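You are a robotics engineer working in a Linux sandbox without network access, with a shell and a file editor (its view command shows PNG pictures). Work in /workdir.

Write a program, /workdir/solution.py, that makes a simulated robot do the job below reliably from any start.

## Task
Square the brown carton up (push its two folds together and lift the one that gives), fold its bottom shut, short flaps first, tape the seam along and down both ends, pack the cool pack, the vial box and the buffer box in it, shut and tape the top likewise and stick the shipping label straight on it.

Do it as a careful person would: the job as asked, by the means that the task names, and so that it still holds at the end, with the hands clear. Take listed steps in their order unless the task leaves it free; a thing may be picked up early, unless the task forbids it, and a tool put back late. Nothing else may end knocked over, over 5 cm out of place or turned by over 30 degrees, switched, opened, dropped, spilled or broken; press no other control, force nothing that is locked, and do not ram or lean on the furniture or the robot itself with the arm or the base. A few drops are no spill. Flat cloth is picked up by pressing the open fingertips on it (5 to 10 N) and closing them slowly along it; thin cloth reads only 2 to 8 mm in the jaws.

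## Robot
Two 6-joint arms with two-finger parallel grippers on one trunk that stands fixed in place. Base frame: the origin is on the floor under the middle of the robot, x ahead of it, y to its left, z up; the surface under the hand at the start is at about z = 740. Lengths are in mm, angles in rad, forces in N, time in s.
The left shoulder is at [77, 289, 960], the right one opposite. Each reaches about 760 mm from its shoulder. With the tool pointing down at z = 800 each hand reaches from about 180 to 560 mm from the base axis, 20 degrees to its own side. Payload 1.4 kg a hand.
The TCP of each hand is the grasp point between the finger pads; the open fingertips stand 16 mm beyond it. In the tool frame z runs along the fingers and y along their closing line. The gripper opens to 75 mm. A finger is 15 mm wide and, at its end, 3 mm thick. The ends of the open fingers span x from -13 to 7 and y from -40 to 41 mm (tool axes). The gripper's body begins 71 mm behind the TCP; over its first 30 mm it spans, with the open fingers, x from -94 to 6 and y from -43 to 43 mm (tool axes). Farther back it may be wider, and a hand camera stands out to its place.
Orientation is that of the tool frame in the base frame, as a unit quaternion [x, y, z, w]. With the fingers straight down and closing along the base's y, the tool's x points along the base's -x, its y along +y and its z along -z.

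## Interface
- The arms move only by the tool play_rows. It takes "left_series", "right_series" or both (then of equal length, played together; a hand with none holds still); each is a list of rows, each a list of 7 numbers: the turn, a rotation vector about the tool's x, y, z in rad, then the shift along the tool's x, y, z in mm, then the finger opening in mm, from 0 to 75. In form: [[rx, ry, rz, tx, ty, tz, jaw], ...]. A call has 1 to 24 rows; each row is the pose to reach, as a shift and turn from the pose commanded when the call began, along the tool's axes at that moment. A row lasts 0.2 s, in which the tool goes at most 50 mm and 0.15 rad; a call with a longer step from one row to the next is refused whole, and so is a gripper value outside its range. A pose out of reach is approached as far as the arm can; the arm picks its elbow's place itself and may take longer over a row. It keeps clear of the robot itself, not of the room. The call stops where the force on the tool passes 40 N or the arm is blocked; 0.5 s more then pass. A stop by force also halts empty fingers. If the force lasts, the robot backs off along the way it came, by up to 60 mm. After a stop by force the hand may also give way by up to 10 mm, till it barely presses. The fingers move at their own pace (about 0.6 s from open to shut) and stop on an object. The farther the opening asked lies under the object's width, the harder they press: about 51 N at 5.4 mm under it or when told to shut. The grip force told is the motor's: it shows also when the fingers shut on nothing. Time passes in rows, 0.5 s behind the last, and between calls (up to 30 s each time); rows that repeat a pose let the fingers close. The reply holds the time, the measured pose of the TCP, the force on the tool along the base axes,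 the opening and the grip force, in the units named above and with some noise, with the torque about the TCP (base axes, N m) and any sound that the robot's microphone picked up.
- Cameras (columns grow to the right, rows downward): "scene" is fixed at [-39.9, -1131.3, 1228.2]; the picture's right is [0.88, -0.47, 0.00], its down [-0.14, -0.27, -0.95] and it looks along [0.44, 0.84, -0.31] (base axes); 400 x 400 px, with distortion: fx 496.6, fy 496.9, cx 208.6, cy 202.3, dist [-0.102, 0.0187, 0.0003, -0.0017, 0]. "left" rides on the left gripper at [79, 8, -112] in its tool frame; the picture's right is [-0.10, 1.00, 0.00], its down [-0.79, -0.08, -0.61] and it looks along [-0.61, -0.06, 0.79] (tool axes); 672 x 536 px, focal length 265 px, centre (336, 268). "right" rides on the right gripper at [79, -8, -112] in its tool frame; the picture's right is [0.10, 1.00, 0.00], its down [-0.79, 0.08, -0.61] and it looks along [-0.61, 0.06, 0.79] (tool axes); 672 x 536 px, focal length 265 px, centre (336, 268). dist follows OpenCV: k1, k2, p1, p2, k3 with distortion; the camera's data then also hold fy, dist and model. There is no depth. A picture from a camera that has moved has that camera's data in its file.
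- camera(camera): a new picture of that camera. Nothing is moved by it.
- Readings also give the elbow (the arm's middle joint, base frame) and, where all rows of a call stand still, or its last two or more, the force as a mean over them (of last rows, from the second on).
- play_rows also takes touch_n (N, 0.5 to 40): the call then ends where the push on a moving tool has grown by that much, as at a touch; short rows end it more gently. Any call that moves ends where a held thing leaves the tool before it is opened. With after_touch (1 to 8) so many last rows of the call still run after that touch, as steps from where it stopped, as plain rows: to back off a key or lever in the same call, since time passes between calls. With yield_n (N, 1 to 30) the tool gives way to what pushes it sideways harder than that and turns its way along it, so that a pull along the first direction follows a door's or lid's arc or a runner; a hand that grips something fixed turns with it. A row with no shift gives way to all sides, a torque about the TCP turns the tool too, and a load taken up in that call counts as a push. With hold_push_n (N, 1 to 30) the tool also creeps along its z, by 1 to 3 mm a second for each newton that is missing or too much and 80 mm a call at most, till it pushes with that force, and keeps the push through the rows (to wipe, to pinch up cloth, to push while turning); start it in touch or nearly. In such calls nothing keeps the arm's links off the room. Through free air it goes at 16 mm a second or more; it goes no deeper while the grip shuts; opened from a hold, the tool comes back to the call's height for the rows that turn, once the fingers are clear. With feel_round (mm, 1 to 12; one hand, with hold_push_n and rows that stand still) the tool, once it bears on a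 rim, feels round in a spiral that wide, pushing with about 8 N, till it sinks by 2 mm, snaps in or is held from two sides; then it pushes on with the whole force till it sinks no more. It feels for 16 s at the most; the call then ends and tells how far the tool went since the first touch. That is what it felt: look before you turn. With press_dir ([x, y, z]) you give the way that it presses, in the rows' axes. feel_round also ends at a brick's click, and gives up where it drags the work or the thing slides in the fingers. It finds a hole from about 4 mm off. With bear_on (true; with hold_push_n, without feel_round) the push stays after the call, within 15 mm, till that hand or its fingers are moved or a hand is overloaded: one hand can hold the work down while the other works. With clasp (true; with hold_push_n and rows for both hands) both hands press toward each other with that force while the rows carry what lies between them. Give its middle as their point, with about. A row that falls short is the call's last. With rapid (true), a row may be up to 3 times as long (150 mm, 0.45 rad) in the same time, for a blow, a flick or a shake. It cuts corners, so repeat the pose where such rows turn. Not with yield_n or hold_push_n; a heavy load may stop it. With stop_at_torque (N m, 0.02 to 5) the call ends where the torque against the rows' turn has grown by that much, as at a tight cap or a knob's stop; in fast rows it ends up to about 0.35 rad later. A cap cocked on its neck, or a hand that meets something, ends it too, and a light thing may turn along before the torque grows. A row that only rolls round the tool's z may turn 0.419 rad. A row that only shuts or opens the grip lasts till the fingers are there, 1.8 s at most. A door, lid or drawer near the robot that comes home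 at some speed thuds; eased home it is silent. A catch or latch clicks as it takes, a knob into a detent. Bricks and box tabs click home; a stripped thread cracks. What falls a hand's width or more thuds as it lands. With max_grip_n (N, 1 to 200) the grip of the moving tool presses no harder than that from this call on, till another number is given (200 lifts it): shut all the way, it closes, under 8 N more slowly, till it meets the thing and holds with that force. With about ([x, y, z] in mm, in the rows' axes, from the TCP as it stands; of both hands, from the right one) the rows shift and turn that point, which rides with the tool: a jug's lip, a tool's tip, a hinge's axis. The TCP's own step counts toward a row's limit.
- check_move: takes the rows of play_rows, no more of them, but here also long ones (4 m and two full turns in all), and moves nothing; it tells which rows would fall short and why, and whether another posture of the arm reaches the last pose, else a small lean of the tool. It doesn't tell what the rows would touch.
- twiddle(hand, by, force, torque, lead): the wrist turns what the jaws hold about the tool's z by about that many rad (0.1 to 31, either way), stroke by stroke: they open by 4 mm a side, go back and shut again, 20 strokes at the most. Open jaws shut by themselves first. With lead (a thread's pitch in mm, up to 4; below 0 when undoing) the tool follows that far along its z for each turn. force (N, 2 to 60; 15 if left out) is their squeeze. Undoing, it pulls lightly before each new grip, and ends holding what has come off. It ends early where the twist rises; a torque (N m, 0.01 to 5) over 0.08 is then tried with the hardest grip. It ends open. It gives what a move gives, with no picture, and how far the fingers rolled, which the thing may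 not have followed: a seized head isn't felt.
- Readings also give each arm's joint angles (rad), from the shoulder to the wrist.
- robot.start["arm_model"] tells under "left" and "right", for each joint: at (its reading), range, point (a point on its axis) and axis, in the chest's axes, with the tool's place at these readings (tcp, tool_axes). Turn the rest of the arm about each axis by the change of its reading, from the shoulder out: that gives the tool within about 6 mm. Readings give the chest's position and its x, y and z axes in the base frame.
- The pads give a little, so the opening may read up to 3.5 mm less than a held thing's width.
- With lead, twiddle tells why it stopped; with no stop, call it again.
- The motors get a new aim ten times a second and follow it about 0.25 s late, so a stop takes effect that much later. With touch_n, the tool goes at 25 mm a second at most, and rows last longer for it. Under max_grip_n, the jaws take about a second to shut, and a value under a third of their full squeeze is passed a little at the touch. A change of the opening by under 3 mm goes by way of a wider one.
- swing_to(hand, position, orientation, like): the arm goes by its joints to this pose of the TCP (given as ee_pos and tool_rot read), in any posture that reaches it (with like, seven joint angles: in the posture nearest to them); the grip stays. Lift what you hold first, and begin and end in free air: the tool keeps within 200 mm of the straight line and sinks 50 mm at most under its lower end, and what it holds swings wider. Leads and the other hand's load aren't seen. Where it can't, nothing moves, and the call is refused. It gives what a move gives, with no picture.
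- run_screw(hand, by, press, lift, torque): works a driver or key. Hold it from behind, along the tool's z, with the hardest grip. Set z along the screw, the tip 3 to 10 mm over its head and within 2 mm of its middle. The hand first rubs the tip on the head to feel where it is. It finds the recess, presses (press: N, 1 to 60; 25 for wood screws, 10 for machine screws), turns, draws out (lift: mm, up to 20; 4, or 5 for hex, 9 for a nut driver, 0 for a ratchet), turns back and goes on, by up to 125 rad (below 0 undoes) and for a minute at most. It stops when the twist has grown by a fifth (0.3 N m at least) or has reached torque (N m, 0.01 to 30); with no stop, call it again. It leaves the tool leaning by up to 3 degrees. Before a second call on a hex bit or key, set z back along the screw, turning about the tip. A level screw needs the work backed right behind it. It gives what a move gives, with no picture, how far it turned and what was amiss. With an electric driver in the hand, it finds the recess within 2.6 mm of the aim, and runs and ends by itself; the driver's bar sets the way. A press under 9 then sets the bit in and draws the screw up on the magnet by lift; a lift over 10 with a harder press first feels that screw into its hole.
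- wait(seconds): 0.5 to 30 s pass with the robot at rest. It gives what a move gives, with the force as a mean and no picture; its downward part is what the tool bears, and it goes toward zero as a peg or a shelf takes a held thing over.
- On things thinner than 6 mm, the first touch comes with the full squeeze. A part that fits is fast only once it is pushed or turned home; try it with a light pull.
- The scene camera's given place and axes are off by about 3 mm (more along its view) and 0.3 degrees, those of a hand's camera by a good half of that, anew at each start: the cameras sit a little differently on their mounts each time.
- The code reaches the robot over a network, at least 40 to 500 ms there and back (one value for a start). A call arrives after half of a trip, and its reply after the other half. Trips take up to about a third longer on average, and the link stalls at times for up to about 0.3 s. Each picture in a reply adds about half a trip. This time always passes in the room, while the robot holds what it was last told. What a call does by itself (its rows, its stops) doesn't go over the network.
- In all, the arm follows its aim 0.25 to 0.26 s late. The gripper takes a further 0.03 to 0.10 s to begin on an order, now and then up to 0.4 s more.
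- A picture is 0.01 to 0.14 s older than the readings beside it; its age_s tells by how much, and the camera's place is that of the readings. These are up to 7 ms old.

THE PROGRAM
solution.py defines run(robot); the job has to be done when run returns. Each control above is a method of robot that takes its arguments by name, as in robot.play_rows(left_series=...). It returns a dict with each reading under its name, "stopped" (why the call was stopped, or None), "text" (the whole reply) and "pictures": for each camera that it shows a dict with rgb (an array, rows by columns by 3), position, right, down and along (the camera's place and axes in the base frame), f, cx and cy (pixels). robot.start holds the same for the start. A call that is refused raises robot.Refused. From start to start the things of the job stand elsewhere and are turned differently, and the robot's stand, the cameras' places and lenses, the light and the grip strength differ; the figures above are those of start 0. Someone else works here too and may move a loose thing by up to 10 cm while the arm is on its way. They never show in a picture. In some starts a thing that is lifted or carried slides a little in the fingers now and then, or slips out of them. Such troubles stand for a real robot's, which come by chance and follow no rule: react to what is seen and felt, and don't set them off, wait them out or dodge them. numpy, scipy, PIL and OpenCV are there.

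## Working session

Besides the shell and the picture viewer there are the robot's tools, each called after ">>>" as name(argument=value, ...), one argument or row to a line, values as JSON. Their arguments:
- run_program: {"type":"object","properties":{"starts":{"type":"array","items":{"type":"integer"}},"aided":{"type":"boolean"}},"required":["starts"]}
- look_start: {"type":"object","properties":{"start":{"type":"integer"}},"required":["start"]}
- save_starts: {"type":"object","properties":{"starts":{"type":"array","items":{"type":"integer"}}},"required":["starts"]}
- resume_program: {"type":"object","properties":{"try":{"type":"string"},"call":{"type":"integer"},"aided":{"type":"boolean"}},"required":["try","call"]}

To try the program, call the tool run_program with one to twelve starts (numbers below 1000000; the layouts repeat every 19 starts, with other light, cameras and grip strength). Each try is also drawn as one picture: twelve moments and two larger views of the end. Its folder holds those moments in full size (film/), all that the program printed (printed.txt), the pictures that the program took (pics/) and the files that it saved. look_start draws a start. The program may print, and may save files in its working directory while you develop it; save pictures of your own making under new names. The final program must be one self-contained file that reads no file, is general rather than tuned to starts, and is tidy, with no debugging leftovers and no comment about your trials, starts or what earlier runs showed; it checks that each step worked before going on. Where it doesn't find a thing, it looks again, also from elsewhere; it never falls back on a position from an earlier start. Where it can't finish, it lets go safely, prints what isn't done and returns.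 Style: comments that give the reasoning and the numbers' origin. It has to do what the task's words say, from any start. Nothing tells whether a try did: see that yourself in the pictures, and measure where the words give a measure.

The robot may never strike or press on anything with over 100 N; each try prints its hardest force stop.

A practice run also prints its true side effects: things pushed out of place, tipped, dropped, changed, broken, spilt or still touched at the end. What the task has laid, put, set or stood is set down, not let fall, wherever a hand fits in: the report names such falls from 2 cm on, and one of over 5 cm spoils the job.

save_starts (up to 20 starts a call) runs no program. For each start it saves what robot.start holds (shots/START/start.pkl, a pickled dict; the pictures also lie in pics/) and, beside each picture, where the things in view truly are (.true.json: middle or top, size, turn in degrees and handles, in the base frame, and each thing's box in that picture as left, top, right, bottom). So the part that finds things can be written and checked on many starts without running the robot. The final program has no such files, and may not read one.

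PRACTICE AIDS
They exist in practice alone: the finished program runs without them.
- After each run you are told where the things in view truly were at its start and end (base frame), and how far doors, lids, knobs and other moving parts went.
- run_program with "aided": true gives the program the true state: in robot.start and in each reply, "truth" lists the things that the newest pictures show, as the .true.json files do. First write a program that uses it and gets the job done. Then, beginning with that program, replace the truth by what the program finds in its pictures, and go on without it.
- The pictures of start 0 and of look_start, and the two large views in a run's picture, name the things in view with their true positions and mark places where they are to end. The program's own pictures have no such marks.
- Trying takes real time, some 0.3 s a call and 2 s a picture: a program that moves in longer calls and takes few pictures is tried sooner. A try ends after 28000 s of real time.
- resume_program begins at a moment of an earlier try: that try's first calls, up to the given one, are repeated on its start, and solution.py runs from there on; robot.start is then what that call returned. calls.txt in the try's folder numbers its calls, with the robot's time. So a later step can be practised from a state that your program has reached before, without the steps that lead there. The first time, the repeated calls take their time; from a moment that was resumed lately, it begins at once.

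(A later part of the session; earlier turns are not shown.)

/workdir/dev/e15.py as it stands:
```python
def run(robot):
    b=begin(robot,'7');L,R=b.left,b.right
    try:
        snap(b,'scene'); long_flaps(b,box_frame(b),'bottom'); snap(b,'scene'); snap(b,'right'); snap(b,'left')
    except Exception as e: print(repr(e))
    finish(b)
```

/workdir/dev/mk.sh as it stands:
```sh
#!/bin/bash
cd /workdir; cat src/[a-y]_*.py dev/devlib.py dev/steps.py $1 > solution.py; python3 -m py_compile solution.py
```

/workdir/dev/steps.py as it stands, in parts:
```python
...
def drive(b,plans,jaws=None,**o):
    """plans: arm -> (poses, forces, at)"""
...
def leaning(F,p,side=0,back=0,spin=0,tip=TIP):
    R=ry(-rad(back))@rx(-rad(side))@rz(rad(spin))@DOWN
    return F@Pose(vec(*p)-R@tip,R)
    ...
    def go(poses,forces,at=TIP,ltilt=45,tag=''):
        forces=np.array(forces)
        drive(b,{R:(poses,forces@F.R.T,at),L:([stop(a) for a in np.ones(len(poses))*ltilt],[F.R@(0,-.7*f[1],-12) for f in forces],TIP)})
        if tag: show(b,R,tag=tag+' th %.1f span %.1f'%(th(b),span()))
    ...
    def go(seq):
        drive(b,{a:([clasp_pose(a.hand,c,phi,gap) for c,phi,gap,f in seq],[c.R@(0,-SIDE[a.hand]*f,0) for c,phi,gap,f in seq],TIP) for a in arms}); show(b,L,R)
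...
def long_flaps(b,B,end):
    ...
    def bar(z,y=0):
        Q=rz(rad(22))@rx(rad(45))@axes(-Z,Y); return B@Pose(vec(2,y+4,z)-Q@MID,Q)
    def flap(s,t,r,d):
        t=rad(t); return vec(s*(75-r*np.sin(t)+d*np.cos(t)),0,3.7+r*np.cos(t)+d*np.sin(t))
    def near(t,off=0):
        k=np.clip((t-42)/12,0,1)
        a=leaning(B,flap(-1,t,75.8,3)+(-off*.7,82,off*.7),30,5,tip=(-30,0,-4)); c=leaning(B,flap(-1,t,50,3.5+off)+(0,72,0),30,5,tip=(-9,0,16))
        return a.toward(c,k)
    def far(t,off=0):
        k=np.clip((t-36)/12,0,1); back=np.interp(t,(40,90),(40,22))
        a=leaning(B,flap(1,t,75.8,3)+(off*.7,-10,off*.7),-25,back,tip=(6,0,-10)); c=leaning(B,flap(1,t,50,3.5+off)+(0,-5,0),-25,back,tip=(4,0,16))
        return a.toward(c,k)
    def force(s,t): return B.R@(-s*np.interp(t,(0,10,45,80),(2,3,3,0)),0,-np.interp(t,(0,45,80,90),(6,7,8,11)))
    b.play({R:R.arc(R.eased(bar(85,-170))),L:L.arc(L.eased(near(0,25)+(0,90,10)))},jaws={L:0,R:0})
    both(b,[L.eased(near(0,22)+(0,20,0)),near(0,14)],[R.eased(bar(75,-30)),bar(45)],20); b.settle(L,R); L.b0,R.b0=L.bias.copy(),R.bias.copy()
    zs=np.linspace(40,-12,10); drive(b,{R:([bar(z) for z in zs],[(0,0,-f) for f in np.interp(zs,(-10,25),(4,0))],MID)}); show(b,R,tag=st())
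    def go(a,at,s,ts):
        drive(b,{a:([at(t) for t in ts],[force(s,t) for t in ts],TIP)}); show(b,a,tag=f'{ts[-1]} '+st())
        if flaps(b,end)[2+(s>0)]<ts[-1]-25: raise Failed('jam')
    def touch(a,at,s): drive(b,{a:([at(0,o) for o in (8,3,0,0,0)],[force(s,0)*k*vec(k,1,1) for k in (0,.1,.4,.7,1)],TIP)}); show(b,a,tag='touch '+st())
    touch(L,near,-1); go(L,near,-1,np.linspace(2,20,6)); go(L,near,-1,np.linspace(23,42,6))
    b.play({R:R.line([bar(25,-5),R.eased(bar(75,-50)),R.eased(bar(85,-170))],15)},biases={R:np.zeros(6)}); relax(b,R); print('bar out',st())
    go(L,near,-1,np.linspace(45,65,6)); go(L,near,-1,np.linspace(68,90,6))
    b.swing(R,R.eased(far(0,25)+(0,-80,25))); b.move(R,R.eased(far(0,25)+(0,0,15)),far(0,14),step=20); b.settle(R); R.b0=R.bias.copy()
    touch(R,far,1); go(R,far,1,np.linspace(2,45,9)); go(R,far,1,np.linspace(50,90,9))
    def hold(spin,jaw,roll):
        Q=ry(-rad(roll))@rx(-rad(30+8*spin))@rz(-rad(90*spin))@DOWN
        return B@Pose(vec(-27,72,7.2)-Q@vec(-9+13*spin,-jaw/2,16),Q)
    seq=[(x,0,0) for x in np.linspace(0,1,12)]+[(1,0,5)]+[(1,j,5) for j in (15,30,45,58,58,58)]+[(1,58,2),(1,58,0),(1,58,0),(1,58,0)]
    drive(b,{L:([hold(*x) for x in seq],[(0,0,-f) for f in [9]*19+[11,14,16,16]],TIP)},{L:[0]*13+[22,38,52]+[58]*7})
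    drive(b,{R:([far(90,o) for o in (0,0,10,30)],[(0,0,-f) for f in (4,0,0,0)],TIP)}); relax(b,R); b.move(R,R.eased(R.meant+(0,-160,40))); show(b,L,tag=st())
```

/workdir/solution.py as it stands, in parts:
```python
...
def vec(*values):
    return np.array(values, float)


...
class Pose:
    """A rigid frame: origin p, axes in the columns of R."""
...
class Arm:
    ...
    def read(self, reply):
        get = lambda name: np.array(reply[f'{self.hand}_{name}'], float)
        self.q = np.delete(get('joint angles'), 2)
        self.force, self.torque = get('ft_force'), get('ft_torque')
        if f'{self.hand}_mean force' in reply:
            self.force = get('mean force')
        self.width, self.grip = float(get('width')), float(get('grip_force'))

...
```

>>> resume_program(
  try="025_start7",
  call=118,
  aided=true,
)

```text
start 7: the program ran to its end; ended at 274 s after 12 calls; force stops 0; side effects: sample carton front bottom is still touched; picture: runs/029_start7/film.png
truly, at the start (base frame, mm): brown carton middle [415.0, 75.0, 742.0], turned -90.0 degrees; cool pack middle [554.0, 380.0, 752.0], turned 157.0 degrees; brown carton inside top [370.0, 75.0, 818.0], turned -90.0 degrees; vial box middle [370.0, 260.0, 760.0], turned -2.0 degrees; buffer box middle [502.0, 255.0, 758.0], turned -47.0 degrees; shipping label middle [600.0, -225.0, 815.0], turned -90.0 degrees; brown carton back bottom flap middle [326.0, -75.0, 751.0], turned to 0.0 degrees (shut 90.0, open 0.0); brown carton left bottom flap middle [330.0, 110.0, 748.0], turned to 0.0 degrees (shut 90.0, open 0.0); brown carton back wall middle [415.0, -75.0, 751.0], turned to 178.0 degrees (shut 90.0, open 0.0); brown carton front bottom flap middle [326.0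, 75.0, 742.0], turned to 0.0 degrees (shut 90.0, open 0.0); brown carton left wall middle [415.0, 110.0, 748.0], turned to 2.0 degrees (shut 90.0, open 0.0); brown carton back top flap middle [504.0, -75.0, 751.0], turned to 0.0 degrees (shut 90.0, open 0.0); brown carton left top flap middle [500.0, 110.0, 748.0], turned to 0.0 degrees (shut 90.0, open 0.0); brown carton front top flap middle [504.0, 75.0, 742.0], turned to 0.0 degrees (shut 90.0, open 0.0); red tape gun middle [439.0, -351.0, 769.0], turned 10.0 degrees; label feeder middle [626.0, -225.0, 777.0], turned -90.0 degrees
truly, at the end (base frame, mm): brown carton middle [349.0, 0.0, 866.0], turned -113.0 degrees; cool pack middle [554.0, 380.0, 752.0], turned 157.0 degrees; brown carton inside top [420.0, -30.0, 911.0], turned -113.0 degrees; vial box middle [300.0, 448.0, 760.0], turned 0.0 degrees; buffer box middle [429.0, 452.0, 758.0], turned 1.0 degrees; shipping label middle [600.0, -225.0, 815.0], turned -90.0 degrees; brown carton front bottom flap middle [356.0, -3.0, 954.0], turned to 12.2 degrees (shut 90.0, open 0.0); brown carton right bottom flap middle [390.0, -98.0, 921.0], turned to 78.2 degrees (shut 90.0, open 0.0); brown carton left bottom flap middle [449.0, 39.0, 923.0], turned to 75.7 degrees (shut 90.0, open 0.0); brown carton left wall middle [464.0, 73.0, 866.0], turned to 90.2 degrees (shut 90.0, open 0.0); brown carton back bottom flap middle [490.0, -59.0, 955.0], turned to 1.3 degrees (shut 90.0, open 0.0); brown carton right wall middle [376.0, -132.0, 866.0], turned to 90.2 degrees (shut 90.0, open 0.0); brown carton front top flap middle [348.0, 1.0, 778.0], turned to -1.6 degrees (shut 90.0, open 0.0); brown carton back wall middle [490.0, -59.0, 866.0], turned to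 89.8 degrees (shut 90.0, open 0.0); brown carton left top flap middle [464.0, 73.0, 781.0], turned to 0.0 degrees (shut 90.0, open 0.0); brown carton right top flap middle [376.0, -132.0, 782.0], turned to -0.0 degrees (shut 90.0, open 0.0)
truly, parts that move: brown carton back bottom flap turns from 90 (shut) to 0 (open) degrees: 0 at the start, 0 to 2 on the way, 1.3 at the end; brown carton left bottom flap turns from 90 (shut) to 0 (open) degrees: 0 at the start, 0 to 94.4 on the way, 75.7 at the end; brown carton back wall turns from 90 (shut) to 0 (open) degrees: 178 at the start, 89.5 to 178 on the way, 89.8 at the end; brown carton front bottom flap turns from 90 (shut) to 0 (open) degrees: 0 at the start, 0 to 28.5 on the way, 12.2 at the end; brown carton left wall turns from 90 (shut) to 0 (open) degrees: 2 at the start, 2 to 90.5 on the way, 90.2 at the end; brown carton back top flap turns from 90 (shut) to 0 (open) degrees: 0 at the start, 0 to 4.8 on the way, 4.8 at the end; brown carton left top flap turns from 90 (shut) to 0 (open) degrees: 0 at the start, 0 to 0 on the way, 0 at the end; brown carton front top flap turns from 90 (shut) to 0 (open) degrees: 0 at the start, -1.6 to 0 on the way, -1.6 at the end
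#7 [93.8, 105.5, 0.2, 0.1] 87.4 [391.5  -0.5 913. ] 1.3 r at [375.2  51.9 926.2] off [5.6 1.9 6.9] turn [ 0.7 -1.3  0. ] F [-1.5 -0.1  7.6] w 0.0 g 44 
#8 touch [93.8, 105.5, 2.2, 0.1] 87.4 [391.5  -0.5 913. ] 1.3 l at [279.3  79.7 977. ] off [ 0.2  4.  -9.4] turn [ 1.3 -0.  -0.3] F [-1.7 -0.9  4.1] w 0.0 g 40 
#9 20.0 [94.1, 106.1, 13.0, 1.5] 88.7 [397.   0. 913.] -0.5 l at [302.9  81.3 975.9] off [-2.3  5.1 -7. ] turn [ 1.8  0.3 -0. ] F [-6.9  0.6  1.9] w 0.0 g 41 
#10 42.0 [94.4, 106.6, 28.5, 2.0] 90.5 [401.5  -0.5 913. ] -2.8 l at [330.   79.7 968.3] off [-0.5  3.  -0.7] turn [ 0.9 -0.3 -0.3] F [-8.8  1.5  5.4] w 0.0 g 41 
bar out [75.7, 79.2, 12.2, 1.3] 90.4 [408.  -22.5 913. ] -19.3
#12 65.0 [75.7, 78.2, 12.2, 1.3] 90.2 [420.  -29.5 913. ] -23.2 l at [348.   82.2 944. ] off [  2.7   5.1 -10. ] turn [ 1.9 -0.8 -0.2] F [-2.6 -0.8  6.3] w 0.0 g 41 
Failed('jam')
```

```bash
cd /workdir; python3 - <<'E'
s=open('dev/steps.py').read()
s=s.replace("B@Pose(vec(2,y+4,z)-Q@MID,Q)","B@Pose(vec(2,y+8,z)-Q@MID,Q)")
s=s.replace("""k=np.clip((t-42)/12,0,1)
        a=leaning(B,flap(-1,t,75.8,3)+(-off*.7,82,off*.7),30,5,tip=(-30,0,-4)); c=leaning(B,flap(-1,t,50,3.5+off)+(0,72,0),30,5,tip=(-9,0,16))""","""k=np.clip((t-58)/10,0,1); back=np.interp(t,(35,70,90),(-24,-6,5))
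        a=leaning(B,flap(-1,t,75.8,2)+(-off*.3,85,off),25,back,tip=(-27,0,-1)); c=leaning(B,flap(-1,t,52,3.5+off)+(0,76,0),25,back,tip=(-9,0,16))""")
s=s.replace("np.interp(t,(0,10,45,80),(2,3,3,0)),0,-np.interp(t,(0,45,80,90),(6,7,8,11)))","np.interp(t,(0,10,25,50),(2,3,2.5,0)),0,-np.interp(t,(0,45,80,90),(10,10,9,12)))")
s=s.replace("zs=np.linspace(40,-12,10); drive(b,{R:([bar(z) for z in zs],[(0,0,-f) for f in np.interp(zs,(-10,25),(4,0))],MID)})","zs=np.linspace(40,-18,10); drive(b,{R:([bar(z) for z in zs],[(0,0,-f) for f in np.interp(zs,(-18,25),(9,0))],MID)})")
s=s.replace("go(L,near,-1,np.linspace(23,42,6))","go(L,near,-1,np.linspace(23,45,6))").replace("go(L,near,-1,np.linspace(45,65,6))","go(L,near,-1,np.linspace(48,65,6))")
s=s.replace("k=np.clip((t-36)/12,0,1); back=np.interp(t,(40,90),(40,22))","k=np.clip((t-45)/10,0,1); back=np.interp(t,(35,90),(55,22))")
s=s.replace("flap(1,t,75.8,3)+(off*.7,-10,off*.7),-25,back","flap(1,t,75.8,3)+(off*.5,-10,off),-20,back").replace("(0,-5,0),-25,back","(0,-5,0),-20,back")
open('dev/steps.py','w').write(s)
E
dev/mk.sh dev/e15.py; sed -i 's/raise Failed(.jam.)/pass/' solution.py; python3 dev/dry.py 025_start7; dev/mk.sh dev/e15.py
```

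```text
dry ok, t=61
```

```bash
cd /workdir; ls; ls dev src runs | head -100; cat src/a_motion.py
```

```text
__pycache__
dev
pics
runs
shots
solution.py
src
start0
tmp
dev:
__pycache__
an1.py
an2.py
an3.py
an4.py
an5.py
an6.py
an7.py
an8.py
an9.py
devlib.py
dry.py
e1.py
e10.py
e11.py
e12.py
e13.py
e14.py
e15.py
e2.py
e3.py
e4.py
e5.py
e6.py
e7.py
e8.py
e9.py
exp_cal.py
kin.py
kin0.py
lib.py
log.py
mk.sh
mont.py
steps.py

runs:
002_start3
003_start3
004_start3
005_start22
005_start3
005_start7
006_start7
007_start7
008_start7
009_start7
010_start7
011_start7
012_start7
013_start7
014_start7
015_start7
016_start7
017_start7
018_start7
019_start7
020_start7
021_start7
022_start7
023_start7
024_start7
025_start7
026_start7
027_start7
028_start7
029_start7

src:
a_motion.py
import itertools

import cv2
import numpy as np
from scipy import ndimage, sparse
from scipy.spatial.transform import Rotation

# ------------------------------------------------------------------ geometry

TABLE = 740.0
X, Y, Z = np.eye(3)
SIDE = {'left': 1.0, 'right': -1.0}
OTHER = {'left': 'right', 'right': 'left'}


class Failed(Exception):
    """A step did not work and cannot be mended where it stands."""


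def vec(*values):
    return np.array(values, float)


def unit(v):
    v = np.asarray(v, float)
    return v / (np.linalg.norm(v, axis=-1, keepdims=True) + 1e-12)


def rx(a):
    c, s = np.cos(a), np.sin(a)
    return np.array([[1, 0, 0], [0, c, -s], [0, s, c]])


def ry(a):
    c, s = np.cos(a), np.sin(a)
    return np.array([[c, 0, s], [0, 1, 0], [-s, 0, c]])


def rz(a):
    c, s = np.cos(a), np.sin(a)
    return np.array([[c, -s, 0], [s, c, 0], [0, 0, 1]])


def rot(v):
    return cv2.Rodrigues(np.asarray(v, float))[0]


def rotvec(R):
    return Rotation.from_matrix(R).as_rotvec()


def wrap(a, period=2 * np.pi):
    return (a + period / 2) % period - period / 2


rad, deg = np.radians, np.degrees


class Pose:
    """A rigid frame: origin p, axes in the columns of R."""

    def __init__(self, p=(0, 0, 0), R=np.eye(3)):
        self.p, self.R = np.array(p, float), np.array(R, float)

    def __matmul__(self, other):
        if isinstance(other, Pose):
            return Pose(self.p + self.R @ other.p, self.R @ other.R)
        return self.p + np.asarray(other, float) @ self.R.T

    def __add__(self, shift):
        return Pose(self.p + shift, self.R)

    def inv(self):
        return Pose(-self.R.T @ self.p, self.R.T)

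    def turned(self, turn, about):
        Q = rot(turn)
        return Pose(about + Q @ (self.p - about), Q @ self.R)

    def toward(self, other, t):
        return Pose(self.p + t * (other.p - self.p), rot(t * rotvec(other.R @ self.R.T)) @ self.R)

    def gap(self, other):
        return np.linalg.norm(self.p - other.p), np.linalg.norm(rotvec(other.R @ self.R.T))

    @property
    def yaw(self):
        return np.arctan2(self.R[1, 0], self.R[0, 0])


def axes(z, x):
    """Tool axes with the fingers along z and the camera's side as near to x as can be."""
    z = unit(z)
    y = unit(np.cross(z, x))
    return np.column_stack([np.cross(y, z), y, z])


DOWN = axes(-Z, -X)

# ---------------------------------------------------------------- kinematics
# Link lengths and joint ranges are those of robot.start["arm_model"] with all joints turned
# back to zero. Its third joint is fixed and left out here.

Q_LOW = vec(-2.583, -1.535, 0.035, -1.535, 0.035, -2.059)
Q_HIGH = vec(3.019, 2.059, 3.054, 1.535, 3.106, 2.059)
WRIST_TO_TCP = vec(44, 0, 166.3)


def arm_base(hand):
    return vec(60, 300 * SIDE[hand], 960)


def chain(hand, q):
    """Shoulder, elbow, wrist pitch joint and wrist centre, and the pose of the TCP."""
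    s = SIDE[hand]
    R = rz(-s * q[0])
    points = [arm_base(hand) + 20 * R[:, 0]]
    for angle, link in zip(q[1:4], ((0, 0, 264), (-60, 0, 245), (0, 0, 74))):
        R = R @ ry(angle)
        points.append(points[-1] + R @ link)
    R = R @ rx(-s * q[4]) @ ry(q[5]) @ rx(s * np.pi / 2)
    return points, Pose(points[-1] + R @ WRIST_TO_TCP, R)


def forward(hand, q):
    return chain(hand, q)[1]


def inverse(hand, pose):
    """Joint angles in the elbow-up posture, or None where the pose is too far away."""
    s = SIDE[hand]
    w = pose.p - pose.R @ WRIST_TO_TCP - arm_base(hand)
    yaw = np.arctan2(w[1], w[0])
    M = rz(-yaw) @ pose.R @ rx(-s * np.pi / 2)
    pitch = np.arctan2(-s * M[0, 1], -s * M[2, 1])
    x, z = np.hypot(w[0], w[1]) - 20 - 74 * np.sin(pitch), w[2] - 74 * np.cos(pitch)
    upper, fore = 264.0, np.hypot(60, 245)
    c = (x * x + z * z - upper ** 2 - fore ** 2) / (2 * upper * fore)
    if abs(c) > 1:
        return None
    bend = np.arccos(c)
    shoulder = np.arctan2(x, z) - np.arctan2(fore * np.sin(bend), upper + fore * c)
    elbow = bend + np.arctan2(60, 245)
    return vec(-s * yaw, shoulder, elbow, wrap(pitch - shoulder - elbow),
               np.arccos(np.clip(M[1, 1], -1, 1)), np.arctan2(-s * M[1, 0], s * M[1, 2]))


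def joint_room(q):
    """How far (rad) the posture is from a joint's limit or from the stretched elbow."""
    if q is None:
        return -1.0
    return min((q - Q_LOW).min(), (Q_HIGH - q).min(), (q[2] - 0.24) / 2)


def jacobian(hand, q):
    """TCP shift (m) and turn (rad) for each joint's rad."""
    s = SIDE[hand]
    points, tcp = chain(hand, q)
    plane = rz(-s * q[0])
    joint_axes = [-s * Z] + [plane[:, 1]] * 3 + [-s * (plane @ ry(q[1:4].sum()))[:, 0], -s * tcp.R[:, 2]]
    origins = [arm_base(hand)] + points + [points[3]]
    a = np.array(joint_axes)
    return np.vstack([np.cross(a, (tcp.p - np.array(origins)) / 1000).T, a.T])


def load_torque(hand, q, point, force):
    """Joint torques (N m) that a force (N) at a point makes."""
    J = jacobian(hand, q)
    return J[:3].T @ force + J[3:].T @ np.cross((point - forward(hand, q).p) / 1000, force)


def gravity_torque(hand, q):
    """Rough joint torques from the arm's own weight; the calibration fits their scale."""
    points, tcp = chain(hand, q)
    J = jacobian(hand, q)
    torque = np.zeros(6)
    for kg, place, joints in ((1.2, (points[0] + points[1]) / 2, 2), (1.0, (points[1] + points[2]) / 2, 3),
                              (0.45, points[3], 4), (0.4, points[3] + 30 * tcp.R[:, 2], 5),
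                              (0.7, tcp @ (-40, 0, -85), 6)):
        force = -9.81 * kg * Z
        torque[:joints] += (J[:3].T @ force + J[3:].T @ np.cross((place - tcp.p) / 1000, force))[:joints]
    return torque


# Where a hand camera sits in its tool frame (the task's figures, to one more digit).
def camera_mount(hand):
    s = SIDE[hand]
    u, _, v = np.linalg.svd([[-0.0975 * s, -0.787, -0.6093], [0.9952, -0.077 * s, -0.0597 * s],
                             [0, -0.6122, 0.7907]])
    return Pose((79.2, 7.6 * s, -112.5), u @ v)


MOUNT = {hand: camera_mount(hand) for hand in SIDE}


class ArmErrors:
    """How the true arm differs from its readings, in mm and mrad: the turn and shift of the
    camera on its mount and of the arm's foot, and for each joint an offset, a sag for each
    N m of weight, and a play toward the last motion and toward the weight."""

    def __init__(self, hand):
        self.hand, self.x = hand, np.zeros(36)

    def foot(self):
        return (Pose() + self.x[9:12]).turned(self.x[6:9] / 1000, arm_base(self.hand) + self.x[9:12])

    def slack(self, weight, lean):
        offset, sag, play, droop = self.x[12:].reshape(4, 6)
        return (offset + sag * weight + play * lean + droop * np.tanh(weight / 0.1)) / 1000

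    def tool(self, q, lean=0.0, weight=None):
        weight = gravity_torque(self.hand, q) if weight is None else weight
        return self.foot() @ forward(self.hand, q + self.slack(weight, lean))

    def mount(self):
        nominal = MOUNT[self.hand]
        return Pose(nominal.p + self.x[3:6], rot(self.x[:3] / 1000) @ nominal.R)

    def joints(self, pose):
        """The readings at which the tool truly has this pose."""
        q = inverse(self.hand, self.foot().inv() @ pose)
        return None if q is None else q - self.slack(gravity_torque(self.hand, q), 0.0)


# -------------------------------------------------------------------- motion

# Each joint comes to rest this far (rad) short of its aim, from friction.
FRICTION = vec(4.0, 12.0, 12.0, 8.0, 7.5, 6.5) / 1000
# The joints' stiffness (N m / rad), from the force readings against the lag behind the aim.
STIFFNESS = vec(80, 75, 80, 17, 13, 12)
OPEN = 75.0


class Arm:
    def __init__(self, hand, reply):
        self.hand, self.errors = hand, ArmErrors(hand)
        self.read(reply)
        self.aim = self.q.copy()        # joints of the commanded pose
        self.goal = self.q.copy()       # joints that the arm is meant to have
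        self.lean = np.zeros(6)         # -1..1: the side on which each joint's friction is taken up
        self.bias = np.zeros(6)         # extra aim that makes up for loads
        self.jaw = float(np.clip(self.width, 0, OPEN))

    def read(self, reply):
        get = lambda name: np.array(reply[f'{self.hand}_{name}'], float)
        self.q = np.delete(get('joint angles'), 2)
        self.force, self.torque = get('ft_force'), get('ft_torque')
        if f'{self.hand}_mean force' in reply:
            self.force = get('mean force')
        self.width, self.grip = float(get('width')), float(get('grip_force'))

    @property
    def pose(self):
        return self.errors.tool(self.q, self.lean)

    @property
    def meant(self):
        return self.errors.tool(self.goal)

    def room(self, pose):
        return joint_room(self.errors.joints(pose))

    def eased(self, pose, room=0.08):
        """The pose, with the wrist leaned toward the shoulder as far as reaching it needs."""
        axis = unit(np.cross(pose.p - arm_base(self.hand), Z))
        for lean in rad(np.arange(0, 61, 4)):
            leaned = pose.turned(axis * lean, pose.p)
            if self.room(leaned) > room:
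                return leaned
        return pose

    def effort(self, q, force, at=(0, 0, 0)):
        """The extra aim with which the tool's point `at` exerts a force (N) without giving way."""
        return load_torque(self.hand, q, forward(self.hand, q) @ at, np.asarray(force, float)) / STIFFNESS

    def line(self, poses, step=30.0, turn=0.11):
        """Joint rows that take the tool straight from pose to pose."""
        rows, last = [], self.meant
        for pose in poses:
            far, angle = last.gap(pose)
            n = max(1, int(np.ceil(max(far / step, angle / turn) - 1e-6)))
            for t in np.arange(1, n + 1) / n:
                q = self.errors.joints(last.toward(pose, t))
                if joint_room(q) < 0:
                    raise Failed(f'the {self.hand} arm does not reach {np.round(pose.p)}')
                rows.append(q)
            last = pose
        return rows

    def arc(self, pose):
        """Joint rows that take the tool to a pose by turning all joints evenly."""
        q = self.errors.joints(pose)
        if joint_room(q) < 0:
            raise Failed(f'the {self.hand} arm does not reach {np.round(pose.p)}')
        n = max(1, int(np.ceil(np.abs(q - self.goal).max() / 0.1)))
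        return list(np.linspace(self.goal, q, n + 1)[1:])


class Body:
    """Both arms, moved in true coordinates."""

    def __init__(self, robot):
        self.robot = robot
        self.arms = {hand: Arm(hand, robot.start) for hand in SIDE}
        self.left, self.right = self.arms['left'], self.arms['right']
        self.reply = robot.start

    def take(self, reply):
        self.reply = reply
        for arm in self.arms.values():
            arm.read(reply)
        return reply

    def anchor(self, arm):
        """The commanded pose is not among the readings, so command the present one anew."""
        pose = forward(arm.hand, arm.q)
        self.take(self.robot.swing_to(
            hand=arm.hand, position=pose.p.tolist(), like=np.insert(arm.q, 2, 0).tolist(),
            orientation=Rotation.from_matrix(pose.R).as_quat().tolist()))
        arm.aim = inverse(arm.hand, pose)
        arm.goal, arm.lean, arm.bias = arm.aim.copy(), np.zeros(6), np.zeros(6)

    def play(self, paths, jaws=None, biases=None, **options):
        """Plays joint rows ({arm: rows}) together. jaws gives an arm's opening and biases its
        load allowance, as one value or one for each row. Returns why it stopped, or None."""
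        count = max(len(rows) for rows in paths.values())

        def per_row(values, dims):
            values = np.array(values, float)
            values = values[None] if values.ndim < dims else values
            at = np.linspace(0, len(values) - 1, count) if len(values) > 1 else np.zeros(count)
            low = np.floor(at).astype(int)
            part = (at - low).reshape((-1,) + (1,) * (dims - 1))
            return values[low] * (1 - part) + values[np.minimum(low + 1, len(values) - 1)] * part

        plans = {}
        for arm, rows in paths.items():
            goals = per_row(rows, 2)
            jaw = per_row((jaws or {}).get(arm, arm.jaw), 1)
            bias = per_row((biases or {}).get(arm, arm.bias), 2)
            lean, last, plan = arm.lean, arm.goal, [np.r_[arm.aim, arm.goal, arm.lean, arm.bias, arm.jaw]]
            for goal, extra, opening in zip(goals, bias, jaw):
                lean = np.clip(lean + (goal - last) / 0.002, -1, 1)
                aim = np.clip(goal + FRICTION * lean + extra, Q_LOW + 0.002, Q_HIGH - 0.002)
                plan.append(np.r_[aim, goal, lean, extra, opening])
                last = goal
            plans[arm] = np.array(plan)

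        # Split any row that would pass the limits of 50 mm and 0.15 rad.
        steps = {arm: [] for arm in plans}
        for i in range(count):
            gaps = [forward(arm.hand, plan[i, :6]).gap(forward(arm.hand, plan[i + 1, :6]))
                    for arm, plan in plans.items()]
            n = int(np.max(np.array(gaps) / (46, 0.138))) + 1
            for arm, plan in plans.items():
                part = np.linspace(plan[i], plan[i + 1], n + 1)[1:]
                part[:, 24] = plan[i + 1, 24]
                steps[arm] += list(part)

        total = len(next(iter(steps.values())))
        for part in np.array_split(np.arange(total), -(-total // 24)):
            series = {}
            for arm in plans:
                start = forward(arm.hand, arm.aim).inv()
                rows = [(start @ forward(arm.hand, steps[arm][i][:6]), steps[arm][i][24]) for i in part]
                series[arm.hand + '_series'] = [[*map(float, rotvec(pose.R)), *map(float, pose.p), float(jaw)]
                                                for pose, jaw in rows]
            reply = self.take(self.robot.play_rows(**series, **options))
            for arm in plans:
                last = steps[arm][part[-1]]
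                arm.aim, arm.goal, arm.lean, arm.bias = last[:24].reshape(4, 6).copy()
                arm.jaw = last[24]
            if reply['stopped']:
                for arm in plans:
                    self.anchor(arm)
                return reply['stopped']
        return None

    def move(self, arm, *poses, step=30.0, turn=0.11, jaw=None, **options):
        jaws = None if jaw is None else {arm: jaw}
        return self.play({arm: arm.line(poses, step, turn)}, jaws, **options)

    def swing(self, arm, pose, jaw=None):
        return self.play({arm: arm.arc(pose)}, None if jaw is None else {arm: jaw})

    def fingers(self, arm, jaw, rows=3, **options):
        return self.play({arm: [arm.goal] * rows}, {arm: jaw}, **options)

    def settle(self, *arms, within=1.2, tries=3):
        """In free air: take up what friction and load have left of the way to the goal."""
        for _ in range(tries):
            off = [arm for arm in arms if max(arm.pose.gap(arm.meant) / vec(within, within / 120)) > 1]
            if not off:
                return
            for arm in off:
                miss = arm.goal - arm.q
                lean = np.where(np.abs(miss) > 0.0015, np.sign(miss), arm.lean)
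                arm.bias = arm.bias + np.where(lean * arm.lean > 0.5, miss, 0.5 * miss)
                arm.lean = lean
            self.play({arm: [arm.goal] * 2 for arm in off})
```

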